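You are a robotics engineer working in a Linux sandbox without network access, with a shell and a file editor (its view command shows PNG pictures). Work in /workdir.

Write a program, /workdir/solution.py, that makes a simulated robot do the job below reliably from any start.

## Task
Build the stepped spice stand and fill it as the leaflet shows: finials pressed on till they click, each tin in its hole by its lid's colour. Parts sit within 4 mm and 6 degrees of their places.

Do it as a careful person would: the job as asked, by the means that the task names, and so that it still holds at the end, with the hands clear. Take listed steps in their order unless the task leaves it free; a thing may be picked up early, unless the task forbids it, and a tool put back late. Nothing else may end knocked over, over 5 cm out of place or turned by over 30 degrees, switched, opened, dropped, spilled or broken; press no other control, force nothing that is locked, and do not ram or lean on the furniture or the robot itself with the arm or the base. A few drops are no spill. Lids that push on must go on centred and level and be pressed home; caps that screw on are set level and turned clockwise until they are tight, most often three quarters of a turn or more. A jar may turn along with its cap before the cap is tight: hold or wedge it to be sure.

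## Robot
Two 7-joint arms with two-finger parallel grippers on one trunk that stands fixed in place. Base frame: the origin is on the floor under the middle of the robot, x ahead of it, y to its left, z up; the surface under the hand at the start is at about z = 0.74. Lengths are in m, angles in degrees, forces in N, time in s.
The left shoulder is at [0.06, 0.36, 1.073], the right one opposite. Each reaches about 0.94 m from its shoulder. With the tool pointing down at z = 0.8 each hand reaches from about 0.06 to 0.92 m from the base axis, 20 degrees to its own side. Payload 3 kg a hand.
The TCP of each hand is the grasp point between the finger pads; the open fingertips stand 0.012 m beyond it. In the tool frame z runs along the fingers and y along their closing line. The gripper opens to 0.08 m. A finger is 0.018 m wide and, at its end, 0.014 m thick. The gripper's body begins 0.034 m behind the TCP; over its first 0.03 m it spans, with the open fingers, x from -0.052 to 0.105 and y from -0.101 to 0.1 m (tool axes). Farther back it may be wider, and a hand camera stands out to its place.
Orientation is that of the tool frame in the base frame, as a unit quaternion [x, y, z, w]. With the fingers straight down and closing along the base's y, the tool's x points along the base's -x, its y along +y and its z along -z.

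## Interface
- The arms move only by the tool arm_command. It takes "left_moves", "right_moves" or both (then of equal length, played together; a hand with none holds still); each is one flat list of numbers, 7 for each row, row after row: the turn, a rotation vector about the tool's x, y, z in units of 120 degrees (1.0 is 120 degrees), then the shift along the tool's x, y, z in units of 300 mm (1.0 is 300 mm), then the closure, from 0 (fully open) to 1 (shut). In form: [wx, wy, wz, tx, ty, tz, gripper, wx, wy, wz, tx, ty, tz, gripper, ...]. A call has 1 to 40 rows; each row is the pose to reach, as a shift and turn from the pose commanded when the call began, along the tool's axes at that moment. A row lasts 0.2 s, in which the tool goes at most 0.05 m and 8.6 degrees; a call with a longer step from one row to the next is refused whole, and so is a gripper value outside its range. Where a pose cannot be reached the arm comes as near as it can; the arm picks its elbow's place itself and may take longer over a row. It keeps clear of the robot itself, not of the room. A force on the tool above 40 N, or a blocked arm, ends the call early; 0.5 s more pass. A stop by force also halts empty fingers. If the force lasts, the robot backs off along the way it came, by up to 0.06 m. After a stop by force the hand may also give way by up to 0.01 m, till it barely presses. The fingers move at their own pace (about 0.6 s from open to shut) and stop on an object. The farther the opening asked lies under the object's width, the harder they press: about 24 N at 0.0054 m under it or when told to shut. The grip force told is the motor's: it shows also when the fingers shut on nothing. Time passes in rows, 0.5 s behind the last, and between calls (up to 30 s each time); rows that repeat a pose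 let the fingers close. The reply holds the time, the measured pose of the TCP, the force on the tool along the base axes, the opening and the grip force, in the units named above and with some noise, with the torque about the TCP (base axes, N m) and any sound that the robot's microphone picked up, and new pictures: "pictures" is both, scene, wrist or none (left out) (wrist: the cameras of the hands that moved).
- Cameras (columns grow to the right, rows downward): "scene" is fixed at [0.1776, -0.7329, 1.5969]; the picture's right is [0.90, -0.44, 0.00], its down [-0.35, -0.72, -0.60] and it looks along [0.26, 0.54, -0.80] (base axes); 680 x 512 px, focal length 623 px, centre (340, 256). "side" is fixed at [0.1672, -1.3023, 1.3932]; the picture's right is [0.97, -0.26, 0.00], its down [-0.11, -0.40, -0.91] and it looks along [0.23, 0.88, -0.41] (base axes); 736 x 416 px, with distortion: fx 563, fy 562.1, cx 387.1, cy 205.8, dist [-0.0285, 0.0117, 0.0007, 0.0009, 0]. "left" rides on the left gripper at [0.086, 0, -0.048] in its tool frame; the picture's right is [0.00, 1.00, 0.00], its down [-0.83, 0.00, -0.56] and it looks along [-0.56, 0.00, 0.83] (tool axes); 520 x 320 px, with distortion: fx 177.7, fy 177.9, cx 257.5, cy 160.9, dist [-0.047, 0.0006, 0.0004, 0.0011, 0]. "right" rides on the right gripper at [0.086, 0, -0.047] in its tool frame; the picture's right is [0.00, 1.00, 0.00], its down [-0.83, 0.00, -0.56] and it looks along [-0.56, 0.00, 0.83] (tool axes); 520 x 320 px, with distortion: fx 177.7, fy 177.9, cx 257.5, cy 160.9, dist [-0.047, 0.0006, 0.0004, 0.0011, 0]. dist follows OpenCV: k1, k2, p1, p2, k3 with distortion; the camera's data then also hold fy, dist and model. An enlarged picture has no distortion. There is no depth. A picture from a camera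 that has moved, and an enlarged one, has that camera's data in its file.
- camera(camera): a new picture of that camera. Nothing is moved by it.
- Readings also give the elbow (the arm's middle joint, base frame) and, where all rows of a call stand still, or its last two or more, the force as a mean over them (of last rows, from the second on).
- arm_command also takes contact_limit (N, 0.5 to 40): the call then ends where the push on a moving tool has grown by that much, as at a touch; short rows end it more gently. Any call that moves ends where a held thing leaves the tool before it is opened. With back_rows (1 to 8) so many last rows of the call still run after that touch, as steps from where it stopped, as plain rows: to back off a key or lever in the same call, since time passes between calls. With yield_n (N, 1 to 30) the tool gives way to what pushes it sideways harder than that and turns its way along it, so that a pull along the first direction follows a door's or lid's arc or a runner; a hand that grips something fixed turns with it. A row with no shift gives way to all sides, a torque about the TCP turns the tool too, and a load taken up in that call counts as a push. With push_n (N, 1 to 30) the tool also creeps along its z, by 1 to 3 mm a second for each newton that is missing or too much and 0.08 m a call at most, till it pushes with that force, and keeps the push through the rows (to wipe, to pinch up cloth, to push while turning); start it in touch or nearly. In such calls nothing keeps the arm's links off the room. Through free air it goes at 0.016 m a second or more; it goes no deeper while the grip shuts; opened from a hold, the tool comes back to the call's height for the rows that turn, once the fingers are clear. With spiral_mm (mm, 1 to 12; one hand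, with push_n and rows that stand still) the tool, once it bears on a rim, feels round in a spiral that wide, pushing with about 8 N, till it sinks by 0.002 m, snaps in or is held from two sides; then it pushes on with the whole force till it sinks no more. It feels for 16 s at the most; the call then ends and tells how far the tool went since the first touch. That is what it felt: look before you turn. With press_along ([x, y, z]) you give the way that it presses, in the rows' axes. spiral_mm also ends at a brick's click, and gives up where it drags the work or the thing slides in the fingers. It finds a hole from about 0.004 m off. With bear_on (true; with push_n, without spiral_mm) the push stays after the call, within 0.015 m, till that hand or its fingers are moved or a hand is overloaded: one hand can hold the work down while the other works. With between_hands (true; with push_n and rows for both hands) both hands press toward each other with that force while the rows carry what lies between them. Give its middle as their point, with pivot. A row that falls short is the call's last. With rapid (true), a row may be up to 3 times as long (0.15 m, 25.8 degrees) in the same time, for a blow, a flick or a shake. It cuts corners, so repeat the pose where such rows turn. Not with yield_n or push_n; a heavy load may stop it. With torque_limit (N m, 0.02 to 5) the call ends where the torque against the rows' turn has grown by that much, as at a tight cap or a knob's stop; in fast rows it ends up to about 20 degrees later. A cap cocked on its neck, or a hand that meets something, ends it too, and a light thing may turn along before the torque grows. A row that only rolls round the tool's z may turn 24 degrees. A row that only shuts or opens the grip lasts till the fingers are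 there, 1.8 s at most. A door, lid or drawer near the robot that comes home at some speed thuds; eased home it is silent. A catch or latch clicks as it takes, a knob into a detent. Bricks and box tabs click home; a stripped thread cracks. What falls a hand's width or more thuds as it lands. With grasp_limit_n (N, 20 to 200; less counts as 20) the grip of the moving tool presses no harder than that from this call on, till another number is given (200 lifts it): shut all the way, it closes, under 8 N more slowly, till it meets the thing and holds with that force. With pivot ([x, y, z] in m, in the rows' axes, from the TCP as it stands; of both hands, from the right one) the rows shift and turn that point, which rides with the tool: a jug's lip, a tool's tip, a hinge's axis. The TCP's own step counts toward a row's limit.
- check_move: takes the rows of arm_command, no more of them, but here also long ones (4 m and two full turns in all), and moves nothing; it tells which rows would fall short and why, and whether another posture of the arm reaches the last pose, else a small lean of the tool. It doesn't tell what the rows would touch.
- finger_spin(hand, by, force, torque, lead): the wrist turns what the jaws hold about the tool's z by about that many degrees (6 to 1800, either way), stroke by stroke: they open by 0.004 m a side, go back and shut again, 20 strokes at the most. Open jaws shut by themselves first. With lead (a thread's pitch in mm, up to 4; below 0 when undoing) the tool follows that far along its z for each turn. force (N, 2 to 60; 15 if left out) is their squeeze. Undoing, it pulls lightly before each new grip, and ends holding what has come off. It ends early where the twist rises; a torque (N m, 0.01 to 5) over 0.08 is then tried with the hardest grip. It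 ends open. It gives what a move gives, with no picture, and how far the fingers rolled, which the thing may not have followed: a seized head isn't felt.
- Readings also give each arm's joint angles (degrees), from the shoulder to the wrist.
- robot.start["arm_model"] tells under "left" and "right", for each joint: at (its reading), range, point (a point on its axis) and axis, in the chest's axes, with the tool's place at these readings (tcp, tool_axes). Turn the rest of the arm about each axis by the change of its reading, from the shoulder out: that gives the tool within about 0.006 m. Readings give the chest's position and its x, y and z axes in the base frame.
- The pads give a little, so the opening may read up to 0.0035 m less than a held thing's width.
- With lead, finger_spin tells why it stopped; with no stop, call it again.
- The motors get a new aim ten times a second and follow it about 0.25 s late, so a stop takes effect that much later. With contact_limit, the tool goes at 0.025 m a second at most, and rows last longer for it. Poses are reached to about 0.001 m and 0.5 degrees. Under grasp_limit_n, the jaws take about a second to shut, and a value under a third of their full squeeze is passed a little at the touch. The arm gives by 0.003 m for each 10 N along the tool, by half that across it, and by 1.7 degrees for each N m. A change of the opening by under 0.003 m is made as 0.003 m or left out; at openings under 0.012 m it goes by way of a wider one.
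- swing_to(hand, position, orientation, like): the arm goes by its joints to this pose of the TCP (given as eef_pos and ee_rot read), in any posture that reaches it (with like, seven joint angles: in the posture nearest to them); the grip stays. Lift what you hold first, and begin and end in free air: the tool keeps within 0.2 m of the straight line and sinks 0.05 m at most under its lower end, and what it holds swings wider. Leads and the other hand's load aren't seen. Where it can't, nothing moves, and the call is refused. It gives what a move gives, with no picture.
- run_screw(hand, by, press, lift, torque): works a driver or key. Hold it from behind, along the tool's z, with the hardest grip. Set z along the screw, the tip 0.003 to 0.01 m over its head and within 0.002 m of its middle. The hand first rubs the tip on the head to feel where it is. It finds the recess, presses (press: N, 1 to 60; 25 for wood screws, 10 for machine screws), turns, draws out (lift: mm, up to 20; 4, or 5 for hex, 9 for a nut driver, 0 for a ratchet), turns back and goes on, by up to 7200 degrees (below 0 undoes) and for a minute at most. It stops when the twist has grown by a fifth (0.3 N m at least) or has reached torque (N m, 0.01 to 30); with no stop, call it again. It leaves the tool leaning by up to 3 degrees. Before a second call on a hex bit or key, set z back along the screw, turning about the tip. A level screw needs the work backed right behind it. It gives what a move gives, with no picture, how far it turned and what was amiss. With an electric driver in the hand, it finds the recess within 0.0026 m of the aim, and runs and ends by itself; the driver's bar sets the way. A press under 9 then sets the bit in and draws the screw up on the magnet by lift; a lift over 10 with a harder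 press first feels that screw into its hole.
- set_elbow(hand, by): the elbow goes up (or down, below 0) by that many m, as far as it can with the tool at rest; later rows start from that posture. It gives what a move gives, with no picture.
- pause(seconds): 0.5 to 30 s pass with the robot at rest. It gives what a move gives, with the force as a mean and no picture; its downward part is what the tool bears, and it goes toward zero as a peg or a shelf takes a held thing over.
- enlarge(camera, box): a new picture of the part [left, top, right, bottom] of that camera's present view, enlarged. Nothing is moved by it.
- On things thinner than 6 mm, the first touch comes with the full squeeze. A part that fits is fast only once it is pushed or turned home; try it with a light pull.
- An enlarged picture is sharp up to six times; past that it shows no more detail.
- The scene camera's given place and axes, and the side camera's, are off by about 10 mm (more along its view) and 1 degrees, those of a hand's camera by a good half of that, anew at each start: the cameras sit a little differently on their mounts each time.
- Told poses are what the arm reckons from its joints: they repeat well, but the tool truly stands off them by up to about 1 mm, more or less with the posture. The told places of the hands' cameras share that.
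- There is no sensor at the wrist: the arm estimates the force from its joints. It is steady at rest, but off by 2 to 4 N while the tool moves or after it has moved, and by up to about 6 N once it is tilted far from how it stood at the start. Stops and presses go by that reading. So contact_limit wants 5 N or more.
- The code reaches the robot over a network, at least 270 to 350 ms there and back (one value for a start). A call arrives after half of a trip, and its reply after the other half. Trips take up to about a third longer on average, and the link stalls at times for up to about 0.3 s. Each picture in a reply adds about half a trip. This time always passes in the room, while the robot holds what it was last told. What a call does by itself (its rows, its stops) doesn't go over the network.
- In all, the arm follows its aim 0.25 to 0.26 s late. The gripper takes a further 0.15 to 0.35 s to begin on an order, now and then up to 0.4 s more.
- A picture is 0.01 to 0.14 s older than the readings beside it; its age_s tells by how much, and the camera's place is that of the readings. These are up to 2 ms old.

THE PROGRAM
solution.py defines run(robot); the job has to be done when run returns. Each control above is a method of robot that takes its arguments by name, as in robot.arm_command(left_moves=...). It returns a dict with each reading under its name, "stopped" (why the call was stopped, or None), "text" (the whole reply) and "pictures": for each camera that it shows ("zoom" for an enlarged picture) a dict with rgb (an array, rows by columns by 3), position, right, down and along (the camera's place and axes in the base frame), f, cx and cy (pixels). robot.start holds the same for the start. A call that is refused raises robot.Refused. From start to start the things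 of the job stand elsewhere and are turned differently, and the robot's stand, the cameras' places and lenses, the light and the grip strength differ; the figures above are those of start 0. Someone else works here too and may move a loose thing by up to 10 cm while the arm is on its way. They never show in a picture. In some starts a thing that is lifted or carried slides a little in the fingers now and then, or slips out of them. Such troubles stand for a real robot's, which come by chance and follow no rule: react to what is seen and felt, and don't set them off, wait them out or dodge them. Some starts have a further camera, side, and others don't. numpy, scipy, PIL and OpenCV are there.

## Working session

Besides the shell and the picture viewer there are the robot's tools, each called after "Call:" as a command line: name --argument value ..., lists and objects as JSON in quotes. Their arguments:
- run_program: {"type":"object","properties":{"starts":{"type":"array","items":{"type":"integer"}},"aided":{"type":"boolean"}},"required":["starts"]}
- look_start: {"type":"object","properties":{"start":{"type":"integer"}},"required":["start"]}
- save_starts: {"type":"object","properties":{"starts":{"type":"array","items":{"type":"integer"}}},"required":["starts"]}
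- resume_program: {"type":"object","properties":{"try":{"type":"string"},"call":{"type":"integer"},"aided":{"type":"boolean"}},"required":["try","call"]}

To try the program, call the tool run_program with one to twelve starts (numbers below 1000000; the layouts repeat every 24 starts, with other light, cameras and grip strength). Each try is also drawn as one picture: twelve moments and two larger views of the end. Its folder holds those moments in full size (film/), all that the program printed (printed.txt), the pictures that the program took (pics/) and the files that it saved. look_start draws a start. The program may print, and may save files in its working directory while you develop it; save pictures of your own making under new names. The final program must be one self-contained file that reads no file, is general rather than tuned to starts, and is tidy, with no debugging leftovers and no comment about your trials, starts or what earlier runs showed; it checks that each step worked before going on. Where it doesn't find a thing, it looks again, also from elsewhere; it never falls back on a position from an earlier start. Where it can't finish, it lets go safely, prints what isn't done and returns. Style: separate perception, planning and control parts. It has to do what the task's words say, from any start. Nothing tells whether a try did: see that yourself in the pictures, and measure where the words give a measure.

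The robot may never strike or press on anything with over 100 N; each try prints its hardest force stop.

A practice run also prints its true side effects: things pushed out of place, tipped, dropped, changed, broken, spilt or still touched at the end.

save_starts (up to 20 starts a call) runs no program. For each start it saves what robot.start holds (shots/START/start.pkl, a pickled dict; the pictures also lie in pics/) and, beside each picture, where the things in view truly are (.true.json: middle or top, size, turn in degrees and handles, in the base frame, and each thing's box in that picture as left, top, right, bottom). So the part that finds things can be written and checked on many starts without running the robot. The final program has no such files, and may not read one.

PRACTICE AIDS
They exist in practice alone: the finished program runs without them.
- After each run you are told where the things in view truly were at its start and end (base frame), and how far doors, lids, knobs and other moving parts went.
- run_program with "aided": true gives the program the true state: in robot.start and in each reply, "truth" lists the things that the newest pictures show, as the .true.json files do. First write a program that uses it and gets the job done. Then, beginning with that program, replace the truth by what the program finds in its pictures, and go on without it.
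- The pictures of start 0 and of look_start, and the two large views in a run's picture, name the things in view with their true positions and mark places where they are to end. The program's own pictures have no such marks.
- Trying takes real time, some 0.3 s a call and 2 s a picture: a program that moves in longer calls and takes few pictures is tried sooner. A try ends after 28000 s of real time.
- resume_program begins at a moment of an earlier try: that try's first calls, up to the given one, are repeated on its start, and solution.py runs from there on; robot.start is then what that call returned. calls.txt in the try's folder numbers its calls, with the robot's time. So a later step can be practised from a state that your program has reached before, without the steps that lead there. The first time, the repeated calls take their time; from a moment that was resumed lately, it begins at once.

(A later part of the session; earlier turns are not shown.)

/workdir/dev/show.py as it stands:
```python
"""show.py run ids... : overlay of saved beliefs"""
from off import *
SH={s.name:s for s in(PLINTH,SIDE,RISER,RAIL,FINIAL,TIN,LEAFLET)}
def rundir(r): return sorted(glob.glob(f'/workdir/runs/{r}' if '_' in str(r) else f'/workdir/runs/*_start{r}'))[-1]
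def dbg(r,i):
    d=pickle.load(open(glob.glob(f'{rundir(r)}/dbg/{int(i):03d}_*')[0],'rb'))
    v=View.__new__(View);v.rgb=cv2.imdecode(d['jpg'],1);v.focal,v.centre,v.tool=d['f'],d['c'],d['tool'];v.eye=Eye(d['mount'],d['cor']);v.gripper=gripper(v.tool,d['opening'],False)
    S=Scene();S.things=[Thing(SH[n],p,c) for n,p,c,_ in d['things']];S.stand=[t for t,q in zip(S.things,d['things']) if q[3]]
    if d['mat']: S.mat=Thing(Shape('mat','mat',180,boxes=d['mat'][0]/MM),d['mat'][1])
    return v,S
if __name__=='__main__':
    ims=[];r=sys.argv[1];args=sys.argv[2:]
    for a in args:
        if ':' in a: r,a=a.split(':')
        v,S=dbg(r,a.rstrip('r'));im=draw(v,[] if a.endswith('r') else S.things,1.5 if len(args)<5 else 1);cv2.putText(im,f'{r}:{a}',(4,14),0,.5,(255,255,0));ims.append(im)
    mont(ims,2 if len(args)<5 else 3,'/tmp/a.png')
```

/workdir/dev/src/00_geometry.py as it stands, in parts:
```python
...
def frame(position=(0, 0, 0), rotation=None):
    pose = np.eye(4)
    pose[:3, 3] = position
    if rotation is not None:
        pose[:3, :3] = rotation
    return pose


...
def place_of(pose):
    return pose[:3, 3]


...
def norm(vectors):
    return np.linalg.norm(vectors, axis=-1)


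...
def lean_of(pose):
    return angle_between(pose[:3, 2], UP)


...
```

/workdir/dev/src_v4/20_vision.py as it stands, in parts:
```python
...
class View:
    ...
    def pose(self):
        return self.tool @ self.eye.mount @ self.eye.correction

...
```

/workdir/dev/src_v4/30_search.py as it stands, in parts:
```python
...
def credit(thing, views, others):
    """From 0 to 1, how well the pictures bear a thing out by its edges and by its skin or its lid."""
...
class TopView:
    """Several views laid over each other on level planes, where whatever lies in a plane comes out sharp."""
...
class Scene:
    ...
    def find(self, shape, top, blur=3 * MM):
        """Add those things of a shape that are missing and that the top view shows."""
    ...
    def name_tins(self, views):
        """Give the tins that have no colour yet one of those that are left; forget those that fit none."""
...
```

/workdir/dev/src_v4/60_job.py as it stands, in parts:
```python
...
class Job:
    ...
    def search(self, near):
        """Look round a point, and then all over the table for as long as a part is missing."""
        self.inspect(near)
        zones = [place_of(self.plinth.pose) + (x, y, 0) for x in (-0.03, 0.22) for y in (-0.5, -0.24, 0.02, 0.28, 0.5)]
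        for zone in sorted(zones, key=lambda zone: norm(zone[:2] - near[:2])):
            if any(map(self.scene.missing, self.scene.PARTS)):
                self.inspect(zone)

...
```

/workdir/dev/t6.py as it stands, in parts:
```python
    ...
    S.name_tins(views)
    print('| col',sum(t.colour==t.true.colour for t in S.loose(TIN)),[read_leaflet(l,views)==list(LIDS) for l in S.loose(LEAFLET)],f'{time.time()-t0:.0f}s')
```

View /tmp/a.png

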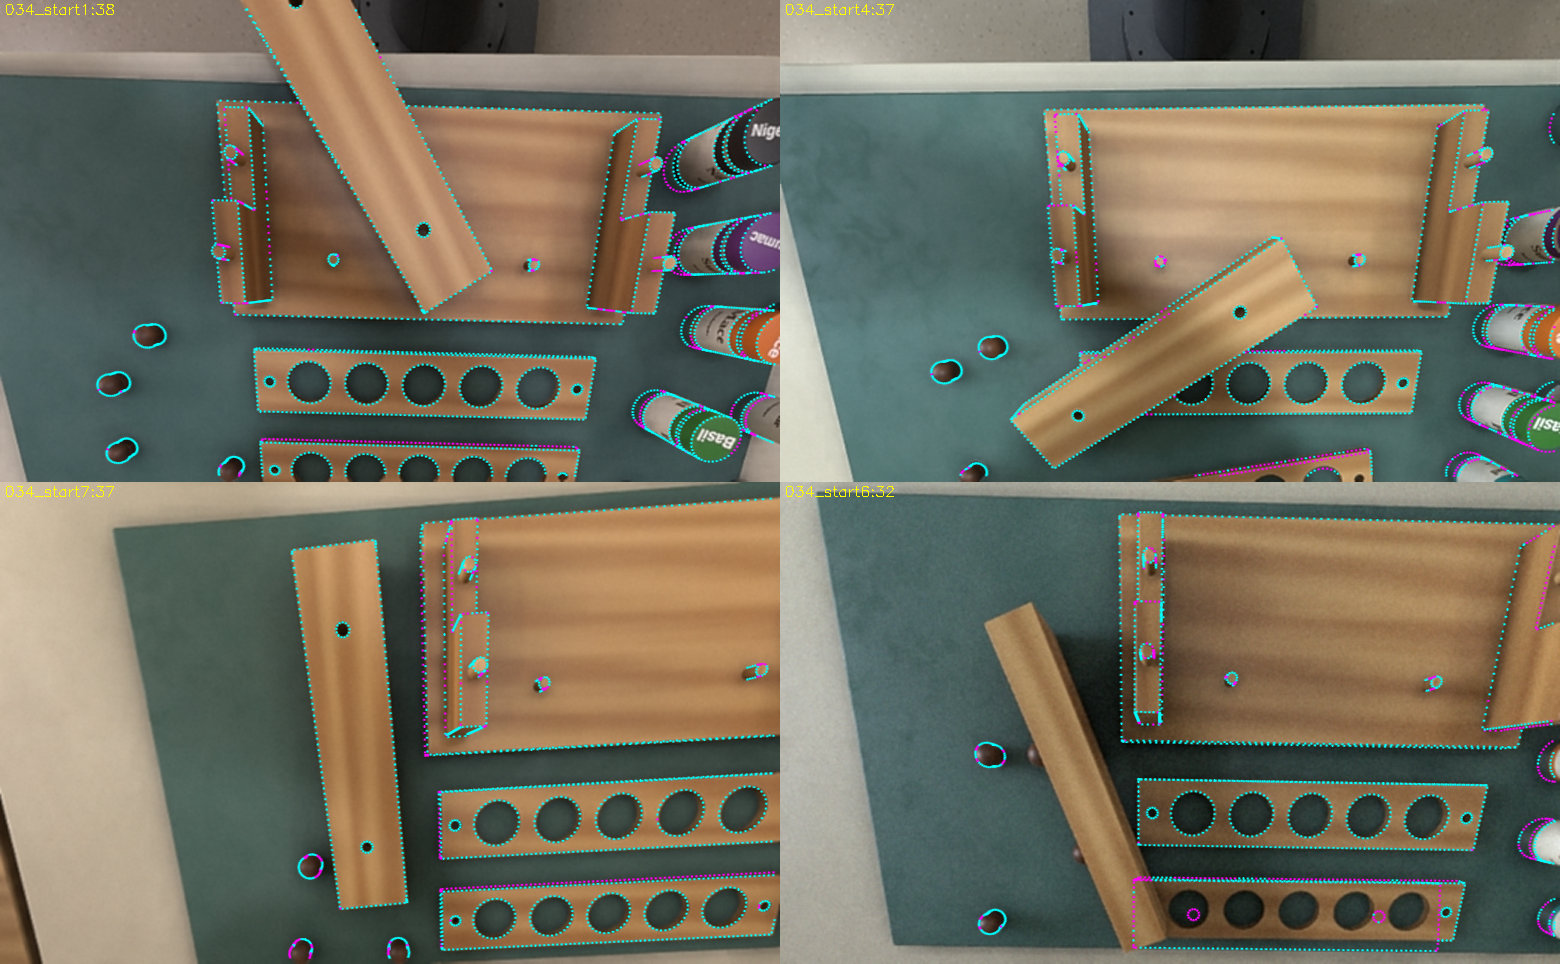

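```bash
cd /workdir/dev; for s in 0 1 2 3 4 6 7 8 9 10; do echo == $s; W=170 ./tr 034_start$s | grep -A2 'DROP .* tin' | grep -v slipped | grep -v '^--'; done
```

```text
== 0
 353.9 c207 DROP green tin 2 12 over plinth [156.33 208.95 184.5]
 369.3 c215 INSPECT [0.56 0.14] gone [] new [('green tin', [565.0, 143.0, 791.0], 0)] missing {} #77
 407.7 c237 DROP brown tin 9 14 over plinth [32.68 49.33 202.74]
 418.4 c244 INSPECT [0.44 -0.02] gone [] new [] missing {'tin': 1} #86
 735.4 c404 DROP teal tin 9 17 over plinth [97.37 19.59 199.79]
 746.3 c411 INSPECT [0.5 -0.05] gone [] new [('teal tin', [544.0, -1.0, 791.0], 0)] missing {'tin': 1} #158
 941.1 c510 DROP orange tin 5 15 over plinth [45.31 170.38 195.6]
 957.1 c518 INSPECT [0.45 0.11] gone [] new [('orange tin', [474.0, 126.0, 792.0], 0)] missing {'tin': 1} #201
1194.2 c644 DROP purple tin 11 15 over plinth [-34.63 -101.42 146.9]
1208.1 c652 INSPECT [0.37 -0.17] gone [] new [] missing {'tin': 2} #252
== 1
== 2
 443.7 c250 DROP green tin 9 14 over plinth [42.08 116.69 184.86]
 455.0 c257 INSPECT [0.4 0.03] gone [] new [('green tin', [479.0, 56.0, 770.0], 90)] missing {} #91
 760.0 c403 DROP black tin 11 16 over plinth [-32.55 17.46 167.39]
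 771.0 c410 INSPECT [0.33 -0.07] gone [] new [('black tin', [320.0, -39.0, 892.0], 1)] missing {} #127
 814.3 c432 DROP white tin 11 18 over plinth [3.12 8.75 202.64]
 825.6 c439 INSPECT [0.36 -0.08] gone [] new [('white tin', [521.0, -197.0, 770.0], 90)] missing {} #136
 935.8 c486 DROP purple tin 12 18 over plinth [-25.31 -102.8 201.74]
 944.3 c493 INSPECT [0.33 -0.19] gone [] new [] missing {'tin': 1} #147
== 3
 508.3 c287 DROP red tin 5 16 over plinth [60.81 190.93 201.05]
 517.6 c294 INSPECT [0.47 0.15] gone [] new [('red tin', [478.0, 205.0, 792.0], 0)] missing {} #99
 639.8 c358 DROP yellow tin 8 17 over plinth [67.71 143.77 201.67]
 649.1 c365 INSPECT [0.48 0.1] gone [] new [('yellow tin', [502.0, 124.0, 792.0], 0)] missing {} #120
== 4
== 6
== 7
== 8
 416.2 c225 DROP green tin 1 11 over plinth [145.51 217.69 156.29]
 430.8 c233 INSPECT [0.57 0.13] gone [] new [('green tin', [572.0, 129.0, 792.0], 0)] missing {} #83
 497.6 c268 DROP red tin 1 16 over plinth [62.11 302.16 169.15]
 506.8 c275 INSPECT [0.49 0.21] gone [] new [('red tin', [491.0, 214.0, 792.0], 0)] missing {} #96
 547.3 c297 DROP teal tin 13 17 over plinth [33.31 -49.98 180.43]
 560.4 c305 INSPECT [0.46 -0.14] gone [] new [('teal tin', [391.0, -152.0, 828.0], 91)] missing {} #105
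 681.5 c366 DROP orange tin 6 19 over plinth [39.61 178.51 195.45]
 691.2 c373 INSPECT [0.47 0.09] gone [] new [('orange tin', [484.0, 105.0, 791.0], 0)] missing {} #120
 741.4 c396 DROP yellow tin 8 18 over plinth [63.96 144.74 201.82]
 750.4 c403 INSPECT [0.49 0.05] gone [] new [('yellow tin', [520.0, 81.0, 792.0], 0)] missing {} #129
 818.9 c438 DROP white tin 7 19 over plinth [77.38 156.76 201.94]
 829.0 c445 INSPECT [0.5 0.07] gone [] new [('white tin', [517.0, 98.0, 791.0], 0)] missing {} #142
 870.8 c466 DROP purple tin 1 18 over plinth [6.96 214.17 169.65]
 880.3 c473 INSPECT [0.43 0.12] gone [] new [('purple tin', [436.0, 126.0, 793.0], 0)] missing {} #151
== 9
 513.3 c293 DROP orange tin 9 15 over plinth [-13.23 115.81 196.18]
 522.4 c300 INSPECT [0.42 0.07] gone [] new [] missing {'tin': 1} #102
 827.1 c459 DROP black tin 1 13 over plinth [-49.8 211.8 166.29]
 836.9 c466 INSPECT [0.38 0.17] gone [] new [('black tin', [386.0, 169.0, 792.0], 0)] missing {'tin': 1} #174
== 10
 647.8 c365 DROP black tin 6 13 over plinth [-37.62 79.19 166.48]
 658.5 c372 INSPECT [0.5 -0.04] gone [] new [('black tin', [475.0, 128.0, 769.0], 90)] missing {} #125
 761.1 c420 DROP purple tin 4 18 over plinth [8.76 148.89 202.83]
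 771.6 c427 INSPECT [0.55 0.03] gone [] new [] missing {'tin': 1} #139
```

```bash
cd /workdir/runs; for d in 01[6-8]_* 02[1-9]_* 03[0-3]_*; do [ -f $d/trace.txt ] && grep -B2 -A9 'slipped out' $d/trace.txt | grep -E 'slipped|INSPECT' | sed -E 's/  +/ /g' | cut -c1-150 | sed "s/^/$d /"; done | grep -v 'missing {} *$' | awk '{k=$1; print}' | head -150
```

```text
016_start1  217.6 c107 TROUBLE insert the holed rail slipped out of the fingers
016_start1  225.4 c113 INSPECT [ 0.53 -0.05] gone [] new [] missing {'holed rail': 1} #47
016_start1  234.9 c119 INSPECT [ 0.42 -0.03] gone [] new [('holed rail', [497.0, -44.0, 817.0], 17)] missing {} #50
016_start10  205.6 c104 TROUBLE insert the holed rail slipped out of the fingers
016_start10  212.0 c110 INSPECT [ 0.62 -0.12] gone [] new [('holed rail', [650.0, -115.0, 764.0], 0)] missing {} #44
016_start11  666.4 c332 TROUBLE insert the purple tin slipped out of the fingers
016_start11  674.3 c338 INSPECT [0.39 0.12] gone [] new [('purple tin', [391.0, 130.0, 794.0], 0)] missing {} #120
016_start13  427.9 c212 TROUBLE insert the red tin slipped out of the fingers
016_start13  435.7 c218 INSPECT [ 0.45 -0.12] gone [] new [('red tin', [548.0, -134.0, 770.0], 90)] missing {} #80
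016_start17  399.3 c213 TROUBLE insert the brown tin slipped out of the fingers
016_start17  406.6 c219 INSPECT [0.53 0.18] gone ['red tin'] new [] missing {'tin': 2} #85
016_start17  416.8 c225 INSPECT [0.48 0.24] gone [] new [] missing {'tin': 2} #88
016_start3  207.4 c103 TROUBLE insert the holed rail slipped out of the fingers
016_start3  218.5 c110 INSPECT [ 0.53 -0.04] gone [] new [('holed rail', [538.0, -36.0, 757.0], 0)] missing {} #47
018_start1  556.6 c281 TROUBLE insert the white tin slipped out of the fingers
018_start1  564.0 c287 INSPECT [0.61 0.25] gone [] new [('white tin', [617.0, 255.0, 792.0], 0)] missing {} #105
018_start17  102.0 c44 TROUBLE insert the stepped side slipped out of the fingers
018_start17  108.3 c50 INSPECT [0.51 0.07] gone [] new [('stepped side', [498.0, 18.0, 819.0], 0)] missing {} #22
018_start17  516.1 c263 TROUBLE set_down the yellow tin slipped out of the fingers
018_start17  522.9 c269 INSPECT [0.72 0.2 ] gone [] new [('yellow tin', [711.0, 199.0, 792.0], 0)] missing {} #101
018_start20  567.8 c285 TROUBLE insert the white tin slipped out of the fingers
018_start20  574.9 c291 INSPECT [0.64 0.25] gone [] new [('white tin', [648.0, 264.0, 792.0], 0)] missing {} #105
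018_start23  561.0 c273 TROUBLE insert the black tin slipped out of the fingers
018_start23  569.6 c279 INSPECT [ 0.32 -0.02] gone [] new [('black tin', [299.0, 72.0, 770.0], 91)] missing {} #100
018_start4  501.5 c265 TROUBLE insert the black tin slipped out of the fingers
018_start4  508.6 c271 INSPECT [0.38 0.27] gone [] new [('black tin', [432.0, 287.0, 770.0], 90)] missing {} #100
021_start29  164.8 c87 TROUBLE insert the holed rail slipped out of the fingers
021_start29  172.0 c93 INSPECT [ 0.68 -0.09] gone [] new [('holed rail', [677.0, -89.0, 756.0], 0)] missing {} #39
021_start29  461.7 c228 TROUBLE set_down the red tin slipped out of the fingers
021_start29  471.2 c234 INSPECT [0.55 0.29] gone [] new [('red tin', [553.0, 315.0, 758.0], 90)] missing {} #87
021_start30  668.3 c303 TROUBLE insert the purple tin slipped out of the fingers
021_start30  677.9 c309 INSPECT [0.38 0.06] gone [] new [('purple tin', [329.0, 55.0, 770.0], 90)] missing {} #109
021_start38  550.3 c263 TROUBLE insert the orange tin slipped out of the fingers
021_start38  559.4 c269 INSPECT [0.57 0.15] gone [] new [('orange tin', [672.0, 223.0, 770.0], 90)] missing {} #95
021_start38  683.9 c308 TROUBLE set_down the yellow tin slipped out of the fingers
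021_start38  693.2 c314 INSPECT [0.76 0.37] gone [] new [('yellow tin', [758.0, 414.0, 780.0], 0)] missing {} #106
031_start29  199.9 c114 TROUBLE insert the holed rail slipped out of the fingers
031_start29  213.5 c121 INSPECT [ 0.58 -0.09] gone [] new [('holed rail', [581.0, -95.0, 766.0], 22)] missing {} #47
031_start29  229.1 c129 TROUBLE insert the holed rail slipped out of the fingers
031_start29  237.0 c135 INSPECT [ 0.57 -0.09] gone [] new [('holed rail', [582.0, -98.0, 757.0], 0)] missing {} #53
031_start29  694.7 c353 TROUBLE insert the black tin slipped out of the fingers
031_start29  705.3 c359 INSPECT [0.39 0.07] gone ['purple tin'] new [('purple tin', [465.0, 128.0, 792.0], 0), ('black tin', [416.0, 115.0, 769.0], 90)] missing {
031_start29  928.0 c453 TROUBLE insert the white tin slipped out of the fingers
031_start29  941.7 c460 INSPECT [0.45 0.2 ] gone [] new [('white tin', [447.0, 203.0, 791.0], 0)] missing {} #137
031_start30  134.3 c75 TROUBLE insert the riser block slipped out of the fingers
031_start30  142.3 c81 INSPECT [ 0.53 -0.52] gone [] new [('riser block', [525.0, -520.0, 770.0], 0)] missing {} #31
031_start39  109.0 c60 TROUBLE insert the stepped side slipped out of the fingers
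031_start39  116.8 c66 INSPECT [ 0.49 -0.22] gone [] new [('stepped side', [488.0, -263.0, 800.0], 0)] missing {} #26
031_start41  83.4 c46 TROUBLE insert the stepped side slipped out of the fingers
031_start41  91.8 c52 INSPECT [ 0.5 -0.3] gone [] new [('stepped side', [506.0, -296.0, 799.0], 0)] missing {} #22
031_start41  576.8 c298 TROUBLE set_down the yellow tin slipped out of the fingers
031_start41  586.4 c304 INSPECT [0.76 0.33] gone [] new [('yellow tin', [759.0, 385.0, 780.0], 1)] missing {} #101
031_start41  602.5 c311 TROUBLE insert the yellow tin slipped out of the fingers
031_start41  610.8 c317 INSPECT [0.59 0.16] gone [] new [('yellow tin', [563.0, 163.0, 770.0], 90)] missing {} #106
031_start42  204.3 c116 TROUBLE insert the holed rail slipped out of the fingers
031_start42  217.2 c123 INSPECT [ 0.52 -0.08] gone [] new [('holed rail', [522.0, -78.0, 756.0], 0)] missing {} #47
031_start44  485.6 c260 TROUBLE set_down the blue tin slipped out of the fingers
031_start44  494.2 c266 INSPECT [0.41 0.3 ] gone [] new [('blue tin', [443.0, 283.0, 770.0], 89)] missing {} #88
031_start44  665.9 c342 TROUBLE insert the white tin slipped out of the fingers
031_start44  674.8 c348 INSPECT [0.65 0.26] gone [] new [('white tin', [642.0, 260.0, 792.0], 0)] missing {} #110
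031_start46  182.2 c107 TROUBLE insert the holed rail slipped out of the fingers
031_start46  189.7 c113 INSPECT [ 0.55 -0.09] gone [] new [('holed rail', [582.0, -94.0, 757.0], 0)] missing {} #43
033_start29  105.4 c46 TROUBLE insert the stepped side slipped out of the fingers
033_start29  112.0 c52 INSPECT [0.46 0.05] gone ['purple tin'] new [('stepped side', [419.0, 87.0, 780.0], 91), ('purple tin', [483.0, 172.0, 771.0], 90)] missing
033_start41  149.1 c75 TROUBLE insert the riser block slipped out of the fingers
033_start41  155.5 c81 INSPECT [ 0.69 -0.41] gone [] new [('riser block', [685.0, -415.0, 769.0], 1)] missing {} #31
033_start48  592.5 c328 TROUBLE insert the purple tin slipped out of the fingers
033_start48  601.7 c334 INSPECT [ 0.38 -0.05] gone [] new [] missing {'tin': 1} #108
033_start48  614.9 c340 INSPECT [ 0.38 -0.04] gone [] new [] missing {'tin': 1} #111
033_start49  97.7 c45 TROUBLE insert the stepped side slipped out of the fingers
033_start49  109.6 c52 INSPECT [ 0.45 -0.19] gone [] new [('stepped side', [447.0, -252.0, 800.0], 0)] missing {} #22
033_start49  165.8 c88 TROUBLE insert the riser block slipped out of the fingers
033_start49  172.5 c94 INSPECT [ 0.5 -0.45] gone [] new [('riser block', [503.0, -452.0, 767.0], 6)] missing {} #36
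033_start50  596.4 c325 TROUBLE insert the yellow tin slipped out of the fingers
033_start50  603.6 c331 INSPECT [0.42 0.07] gone [] new [('yellow tin', [446.0, 100.0, 792.0], 0)] missing {} #110
033_start51  552.6 c304 TROUBLE insert the yellow tin slipped out of the fingers
033_start51  560.4 c310 INSPECT [0.62 0.24] gone [] new [('yellow tin', [622.0, 239.0, 791.0], 0)] missing {} #97
```

```bash
cd /workdir/dev; python3 show.py 034_start0 252r 253r 254r 034_start2:147r 148r 217r; W=190 ./tr 034_start2 | sed -n '/DROP purple/,$p' | grep -v 'new \[\]' | head -30
```

```text
 935.8 c486 DROP purple tin 12 18 over plinth [-25.31 -102.8 201.74]
 937.4 c487 TROUBLE bring the purple tin slipped out of the fingers
1263.8 c638 CHECK [0.83 0.66 0.72 0.77 0.87 0.76 0.61 0.6 0.64] [0.3 0.9 3.9 0.8 0.4 0.8 2.1 3.3 1.2]
1285.3 c644 INSPECT [0.36 -0.09] gone [] new [('purple tin', [359.0, -84.0, 863.0], 90)] missing {} #216
1322.5 c658 ROLLED purple tin right [359.45 -84.36 892.98 -127.28 127.28 0.] [327.46 -85.23 892.98]
1357.6 c671 ROLLED purple tin right [352.72 -85.51 888.72 -127.28 127.28 0.] [320.84 -88.21 888.72]
1393.3 c684 ROLLED purple tin right [352.15 -85.8 888.78 -127.28 127.28 0.] [320.26 -88.47 888.78]
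1430.0 c697 ROLLED purple tin right [351.88 -85.53 888.94 -127.28 127.28 0.] [320.03 -88.63 888.94]
1430.0 c697 TROUBLE bring no way to bring the purple tin to its place
1482.0 c716 ROLLED purple tin right [351.78 -85.48 889.09 -127.28 127.28 0.] [319.9 -88.27 889.09]
1517.5 c729 ROLLED purple tin right [351.97 -85.86 888.58 -127.28 127.28 0.] [320.13 -89.07 888.58]
1553.3 c742 ROLLED purple tin right [351.98 -86.1 888.6 -127.28 127.28 0.] [320.09 -88.71 888.6]
1587.6 c755 ROLLED purple tin right [352.1 -86.49 888.99 -127.28 127.28 0.] [320.27 -89.75 888.99]
1587.6 c755 TROUBLE bring no way to bring the purple tin to its place
1637.2 c774 ROLLED purple tin right [351.73 -86.88 888.88 -127.28 127.28 0.] [319.87 -89.92 888.88]
1669.1 c787 ROLLED purple tin right [351.81 -86.64 889.17 -127.28 127.28 0.] [319.97 -89.78 889.17]
1699.3 c800 ROLLED purple tin right [351.8 -86.87 888.93 -127.28 127.28 0.] [319.93 -89.79 888.93]
1728.6 c813 ROLLED purple tin right [351.71 -87.59 889.08 -127.28 127.28 0.] [319.85 -90.59 889.08]
1728.6 c813 TROUBLE bring no way to bring the purple tin to its place
1767.7 c832 ROLLED purple tin right [351.71 -87.76 889.25 -127.28 127.28 0.] [319.86 -90.85 889.25]
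1797.6 c845 ROLLED purple tin right [351.92 -87.94 889.01 -127.28 127.28 0.] [320.08 -91.08 889.01]
1826.8 c858 ROLLED purple tin right [351.91 -88.46 888.81 -127.28 127.28 0.] [320.05 -91.49 888.81]
1856.3 c871 ROLLED purple tin right [351.9 -89.15 889.02 -127.28 127.28 0.] [320.06 -92.35 889.02]
1856.3 c871 TROUBLE bring no way to bring the purple tin to its place
1896.8 c890 ROLLED purple tin right [352.15 -90.26 889.58 -127.28 127.28 0.] [320.34 -93.82 889.58]
1926.0 c903 ROLLED purple tin right [352.11 -90.82 889.1 -127.28 127.28 0.] [320.24 -93.66 889.1]
1954.4 c916 ROLLED purple tin right [351.99 -91.67 888.67 -127.28 127.28 0.] [320.14 -94.76 888.67]
1983.9 c929 ROLLED purple tin right [352.19 -92.3 889.1 -127.28 127.28 0.] [320.23 -93.89 889.1]
1983.9 c929 TROUBLE bring no way to bring the purple tin to its place
2022.7 c948 ROLLED purple tin right [352.19 -92.66 889.08 -127.28 127.28 0.] [320.24 -94.31 889.08]
```

View /tmp/a.png

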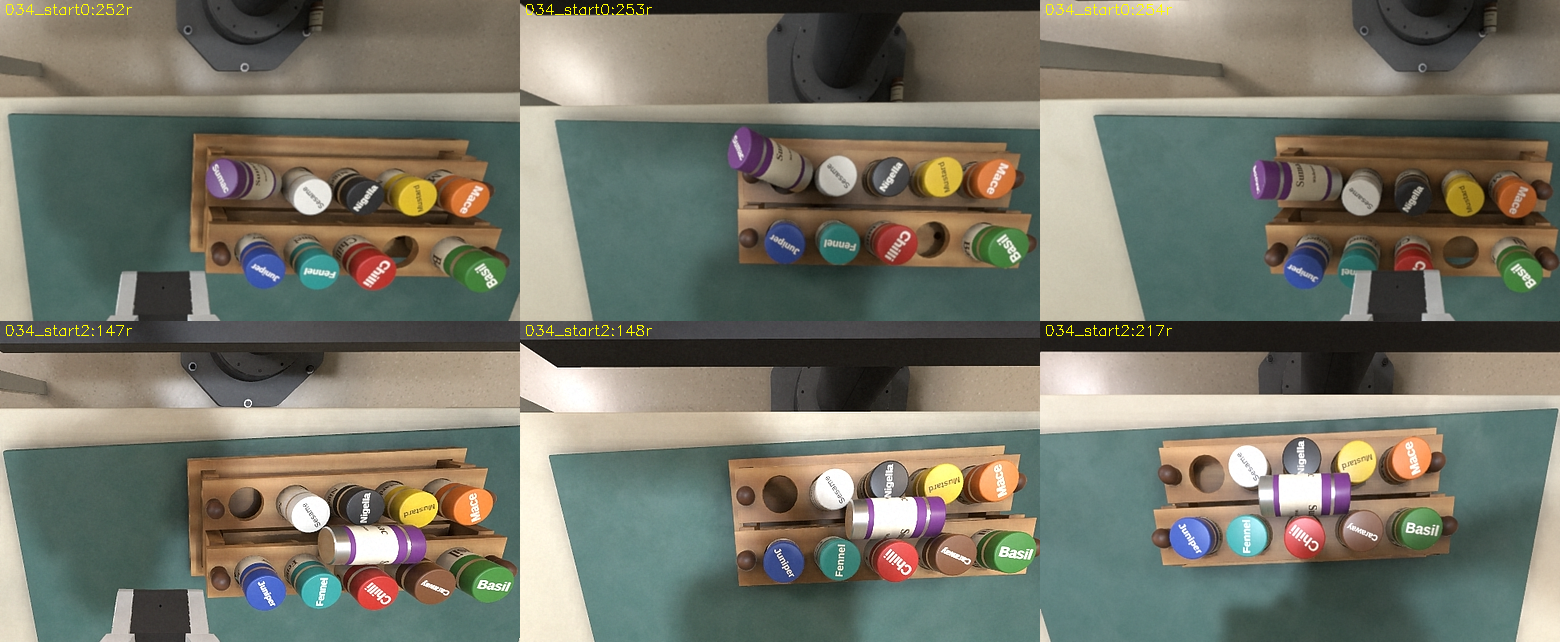

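```bash
cd /workdir/dev; cat > reg.py <<'E'
"""reg.py out [pattern] : redo saved inspections in which something was missing"""
from show import *
import re,os,ast
def ortho(S):
    for t in S.things: t.pose=frame(place_of(t.pose),Rotation.from_matrix(t.pose[:3,:3]).as_matrix())
def cases(pat):
    for d in sorted(sum((glob.glob('/workdir/runs/'+p) for p in pat.split(',')),[])):
        if not os.path.exists(d+'/trace.txt'): continue
        blank=0
        for l in open(d+'/trace.txt'):
            m=re.search(r'INSPECT \[(.*?)\] gone (\[.*?\]) new (\[.*\]) missing (\{.*\}) #(\d+)',l)
            if not m: continue
            new=ast.literal_eval(m[3]);miss=ast.literal_eval(m[4]);blank=0 if new or not miss else blank+1
            if new or (miss and blank<=3): yield os.path.basename(d),int(m[5]),np.array(m[1].split(),float),new,miss
def redo(run,i,spot,new):
    V=[dbg(run,k)[0] for k in range(i,i+3)];S=dbg(run,i)[1];ortho(S)
    for n,p,_ in new: S.things.remove(min((t for t in S.things if t.name==n),key=lambda t:norm(t.middle*1e3-p)))
    b=list(S.things);top=TopView(V,spot,(0.19,0.22))
    for sh in S.KIT: S.find(sh,top)
    S.name_tins(V)
    return V,S,[t for t in S.things if t not in b]
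if __name__=='__main__':
    C=list(cases(sys.argv[2]));k,n=map(int,sys.argv[3].split('/')) if len(sys.argv)>3 else (0,1)
    with open(sys.argv[1],'w') as f:
        for run,i,spot,new,miss in C[k::n]:
            t0=time.time();V,S,got=redo(run,i,spot,new)
            same=len(got)==len(new) and all(any(t.name==a and norm(t.middle*1e3-p)<4 for a,p,_ in new) for t in got)
            print(run,i,'same' if same else 'DIFF',f'{time.time()-t0:.0f}s',[(t.name,(t.middle*1e3).round().tolist(),round(lean_of(t.pose)),round(float(credit(t,V,S.things)),2)) for t in got],'' if same else ('was',new),miss or '',file=f,flush=True)
E
python3 -c "
from reg import *
print(len(list(cases('03[134]_*'))),len(list(cases('019_*,020_*,016_start1'))))"
export OMP_NUM_THREADS=1 OPENBLAS_NUM_THREADS=1; (timeout 560 python3 reg.py /tmp/r0a.txt '03[134]_*' 0/2 & timeout 560 python3 reg.py /tmp/r0b.txt '03[134]_*' 1/2; wait); sort /tmp/r0[ab].txt | cut -c1-210
```

```text
134 48
031_start29 113 same 4s [('purple tin', [465.0, 128.0, 792.0], 0, 0.78), ('black tin', [416.0, 115.0, 769.0], 90, 0.81)]  
031_start29 137 same 0s [('white tin', [447.0, 203.0, 791.0], 0, 0.84)]  
031_start29 47 same 3s [('holed rail', [581.0, -95.0, 766.0], 22, 0.9)]  
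031_start29 53 same 2s [('holed rail', [582.0, -98.0, 757.0], 0, 0.89)]  
031_start30 100 same 3s [('yellow tin', [675.0, 241.0, 758.0], 90, 0.77)]  
031_start30 31 same 1s [('riser block', [525.0, -520.0, 770.0], 0, 0.91)]  
031_start39 26 same 2s [('stepped side', [488.0, -263.0, 800.0], 0, 0.86)]  
031_start41 101 same 0s [('yellow tin', [759.0, 385.0, 780.0], 1, 0.7)]  
031_start41 106 same 4s [('yellow tin', [563.0, 163.0, 770.0], 90, 0.77)]  
031_start41 109 same 4s [('yellow tin', [571.0, 159.0, 770.0], 90, 0.75)]  
031_start41 22 same 2s [('stepped side', [506.0, -296.0, 799.0], 0, 0.85)]  
031_start42 47 same 2s [('holed rail', [522.0, -78.0, 756.0], 0, 0.9)]  
031_start44 110 same 0s [('white tin', [642.0, 260.0, 792.0], 0, 0.83)]  
031_start44 88 same 4s [('blue tin', [443.0, 283.0, 770.0], 89, 0.89)]  
031_start46 122 same 4s []  {'tin': 1}
031_start46 125 same 0s [('black tin', [335.0, -94.0, 811.0], 2, 0.73)]  
031_start46 29 same 1s [('riser block', [494.0, -556.0, 761.0], 2, 0.77)]  
031_start46 43 same 2s [('holed rail', [582.0, -94.0, 757.0], 0, 0.91)]  
033_start29 22 same 11s [('stepped side', [419.0, 87.0, 780.0], 91, 0.81), ('purple tin', [483.0, 172.0, 771.0], 90, 0.77)]  
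033_start41 101 same 2s [('yellow tin', [724.0, 387.0, 757.0], 90, 0.75)]  
033_start41 31 same 1s [('riser block', [685.0, -415.0, 769.0], 1, 0.93)]  
033_start48 108 DIFF 0s [('purple tin', [385.0, 34.0, 892.0], 1, 0.78)] ('was', []) {'tin': 1}
033_start48 111 DIFF 0s [('purple tin', [385.0, 34.0, 892.0], 1, 0.77)] ('was', []) {'tin': 1}
033_start48 114 same 2s []  {'tin': 1}
033_start49 22 same 2s [('stepped side', [447.0, -252.0, 800.0], 0, 0.82)]  
033_start49 36 same 1s [('riser block', [503.0, -452.0, 767.0], 6, 0.95)]  
033_start50 110 same 0s [('yellow tin', [446.0, 100.0, 792.0], 0, 0.86)]  
033_start50 66 same 3s []  {'finial': 1}
033_start50 69 same 3s []  {'finial': 1}
033_start50 72 same 4s []  {'finial': 1}
033_start50 75 same 0s [('finial', [592.0, -256.0, 764.0], 0, 0.83)]  
033_start51 97 same 0s [('yellow tin', [622.0, 239.0, 791.0], 0, 0.87)]  
033_start54 68 same 1s [('finial', [576.0, -348.0, 764.0], 0, 0.89)]  
033_start55 70 same 1s [('finial', [581.0, -379.0, 764.0], 0, 0.96)]  
034_start0 158 same 5s [('teal tin', [544.0, -1.0, 791.0], 0, 0.7)]  {'tin': 1}
034_start0 161 same 3s []  {'tin': 1}
034_start0 164 same 4s []  {'tin': 1}
034_start0 167 same 2s []  {'tin': 1}
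034_start0 201 same 5s [('orange tin', [474.0, 126.0, 792.0], 0, 0.83)]  {'tin': 1}
034_start0 204 same 4s []  {'tin': 1}
034_start0 207 same 4s []  {'tin': 1}
034_start0 210 same 3s []  {'tin': 1}
034_start0 321 same 4s [('white tin', [376.0, -115.0, 811.0], 0, 0.67)]  {'tin': 9}
034_start0 324 DIFF 4s [('teal tin', [437.0, -118.0, 847.0], 1, 0.74)] ('was', []) {'tin': 9}
034_start0 327 same 2s []  {'tin': 9}
034_start0 330 same 4s []  {'tin': 9}
034_start0 47 same 2s [('holed rail', [642.0, -65.0, 757.0], 0, 0.87)]  
034_start0 77 same 0s [('green tin', [565.0, 143.0, 791.0], 0, 0.71)]  
034_start0 86 same 4s []  {'tin': 1}
034_start0 89 same 4s []  {'tin': 1}
034_start0 92 same 3s []  {'tin': 1}
034_start1 22 same 31s [('stepped side', [454.0, 25.0, 795.0], 71, 0.7)]  
034_start1 37 same 1s [('riser block', [400.0, -100.0, 790.0], 1, 0.85)]  
034_start10 125 same 4s [('black tin', [475.0, 128.0, 769.0], 90, 0.77)]  
034_start10 139 same 4s []  {'tin': 1}
034_start10 142 same 4s []  {'tin': 1}
034_start10 145 same 3s []  {'tin': 1}
034_start10 22 same 1s [('stepped side', [539.0, -54.0, 819.0], 0, 0.7)]  
034_start10 32 same 2s [('stepped side', [539.0, -253.0, 807.0], 0, 0.7)]  
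034_start10 46 same 2s [('holed rail', [411.0, -118.0, 744.0], 0, 0.9)]  
034_start10 52 same 2s [('holed rail', [411.0, -117.0, 745.0], 0, 0.91)]  
034_start10 66 same 5s [('holed rail', [641.0, -116.0, 799.0], 17, 0.91)]  
034_start2 127 same 0s [('black tin', [320.0, -39.0, 892.0], 1, 0.76)]  
034_start2 136 same 4s [('white tin', [521.0, -197.0, 770.0], 90, 0.79)]  
034_start2 147 same 4s []  {'tin': 1}
034_start2 150 same 4s []  {'tin': 1}
034_start2 153 same 3s []  {'tin': 1}
034_start2 216 same 4s [('purple tin', [359.0, -84.0, 863.0], 90, 0.81)]  
034_start2 31 same 1s [('riser block', [355.0, -98.0, 789.0], 1, 0.92)]  
034_start2 45 DIFF 21s [('holed rail', [484.0, -81.0, 764.0], 0, 0.82)] ('was', [('holed rail', [484.0, -81.0, 764.0], 0), ('holed rail', [493.0, -81.0, 755.0], 1)]) 
034_start2 59 same 5s [('holed rail', [438.0, -83.0, 804.0], 21, 0.91)]  
034_start2 91 same 4s [('green tin', [479.0, 56.0, 770.0], 90, 0.79)]  
034_start3 120 same 0s [('yellow tin', [502.0, 124.0, 792.0], 0, 0.87)]  
034_start3 21 same 1s [('stepped side', [400.0, -243.0, 800.0], 0, 0.81)]  
034_start3 26 same 2s [('stepped side', [404.0, -245.0, 800.0], 0, 0.82)]  
034_start3 35 same 2s [('stepped side', [407.0, -217.0, 800.0], 0, 0.79)]  
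034_start3 61 same 2s [('holed rail', [543.0, -44.0, 757.0], 0, 0.9)]  
034_start3 99 same 0s [('red tin', [478.0, 205.0, 792.0], 0, 0.76)]  
034_start4 26 same 2s [('stepped side', [441.0, -177.0, 799.0], 0, 0.84)]  
034_start4 36 same 1s [('riser block', [559.0, -56.0, 786.0], 7, 0.84)]  
034_start6 102 same 3s [('finial', [359.0, 139.0, 839.0], 91, 0.52)]  {'finial': 1}
034_start6 105 same 0s []  {'finial': 1}
034_start6 108 same 1s []  {'finial': 1}
034_start6 111 same 1s []  {'finial': 1}
034_start6 118 DIFF 10s [('riser block', [566.0, -165.0, 800.0], 12, 0.54)] ('was', [('riser block', [574.0, -153.0, 778.0], 3)]) {'finial': 1}
034_start6 121 same 3s []  {'finial': 1}
034_start6 124 same 3s []  {'finial': 1}
034_start6 127 same 3s []  {'finial': 1}
034_start6 133 same 3s [('finial', [437.0, -385.0, 764.0], 0, 0.51)]  
034_start6 137 same 7s [('riser block', [569.0, -164.0, 800.0], 19, 0.52)]  
034_start6 141 DIFF 7s [('riser block', [566.0, -162.0, 798.0], 12, 0.55)] ('was', [('riser block', [569.0, -157.0, 795.0], 18)]) 
034_start6 145 DIFF 7s [('riser block', [567.0, -164.0, 798.0], 12, 0.52)] ('was', [('riser block', [574.0, -151.0, 777.0], 2)]) 
034_start6 31 DIFF 11s [] ('was', [('riser block', [569.0, -184.0, 784.0], 13)]) {'finial': 2}
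034_start6 34 same 3s []  {'finial': 2}
034_start6 37 same 3s []  {'finial': 2}
034_start6 40 same 3s [('finial', [437.0, -385.0, 764.0], 0, 0.52)]  {'finial': 1}
034_start6 43 DIFF 11s [('riser block', [569.0, -168.0, 797.0], 18, 0.53)] ('was', [('riser block', [567.0, -161.0, 799.0], 11)]) {'finial': 1}
034_start6 46 same 1s []  {'finial': 1}
034_start6 49 same 1s []  {'finial': 1}
034_start6 52 same 3s []  {'finial': 1}
034_start6 65 DIFF 11s [('riser block', [567.0, -165.0, 798.0], 12, 0.54)] ('was', [('riser block', [569.0, -150.0, 796.0], 17)]) {'finial': 1}
034_start6 68 same 3s []  {'finial': 1}
034_start6 71 same 3s []  {'finial': 2}
034_start6 74 same 3s []  {'finial': 2}
034_start6 77 same 3s [('finial', [556.0, -74.0, 770.0], 88, 0.54)]  {'finial': 1}
034_start6 80 same 3s [('finial', [436.0, -385.0, 764.0], 0, 0.51)]  
034_start6 84 same 10s [('riser block', [569.0, -169.0, 796.0], 18, 0.54)]  {'finial': 1}
034_start6 87 same 3s []  {'finial': 1}
034_start6 90 same 3s []  {'finial': 1}
034_start6 93 same 3s []  {'finial': 2}
034_start7 26 same 1s [('stepped side', [425.0, -347.0, 801.0], 0, 0.84)]  
034_start7 36 same 4s [('riser block', [501.0, -314.0, 770.0], 0, 0.9), ('finial', [599.0, -357.0, 764.0], 0, 0.64)]  {'finial': 1}
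034_start7 39 same 2s []  {'finial': 1}
034_start7 42 same 1s [('finial', [720.0, -432.0, 749.0], 85, 0.77)]  
034_start8 105 same 4s [('teal tin', [391.0, -152.0, 828.0], 91, 0.86)]  
034_start8 120 same 0s [('orange tin', [484.0, 105.0, 791.0], 0, 0.79)]  
034_start8 129 same 0s [('yellow tin', [520.0, 81.0, 792.0], 0, 0.82)]  
034_start8 142 same 0s [('white tin', [517.0, 98.0, 791.0], 0, 0.81)]  
034_start8 151 same 4s [('purple tin', [436.0, 126.0, 793.0], 0, 0.65)]  
034_start8 22 same 1s [('stepped side', [422.0, -52.0, 819.0], 0, 0.7)]  
034_start8 31 same 30s [('stepped side', [429.0, -228.0, 807.0], 1, 0.67)]  
034_start8 53 same 6s [('holed rail', [515.0, -87.0, 802.0], 18, 0.89)]  
034_start8 83 same 4s [('green tin', [572.0, 129.0, 792.0], 0, 0.63)]  
034_start8 96 same 0s [('red tin', [491.0, 214.0, 792.0], 0, 0.79)]  
034_start9 102 same 4s []  {'tin': 1}
034_start9 105 same 4s []  {'tin': 1}
034_start9 108 same 4s []  {'tin': 1}
034_start9 174 same 4s [('black tin', [386.0, 169.0, 792.0], 0, 0.81)]  {'tin': 1}
034_start9 177 same 4s []  {'tin': 1}
034_start9 180 same 4s []  {'tin': 1}
034_start9 183 same 3s []  {'tin': 1}
034_start9 26 same 2s [('stepped side', [432.0, -181.0, 808.0], 0, 0.68)]  
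034_start9 30 same 1s [('riser block', [430.0, -520.0, 757.0], 0, 0.87)]  
034_start9 36 same 1s [('riser block', [445.0, -313.0, 770.0], 0, 0.97), ('finial', [567.0, -350.0, 764.0], 0, 0.82)]  
```

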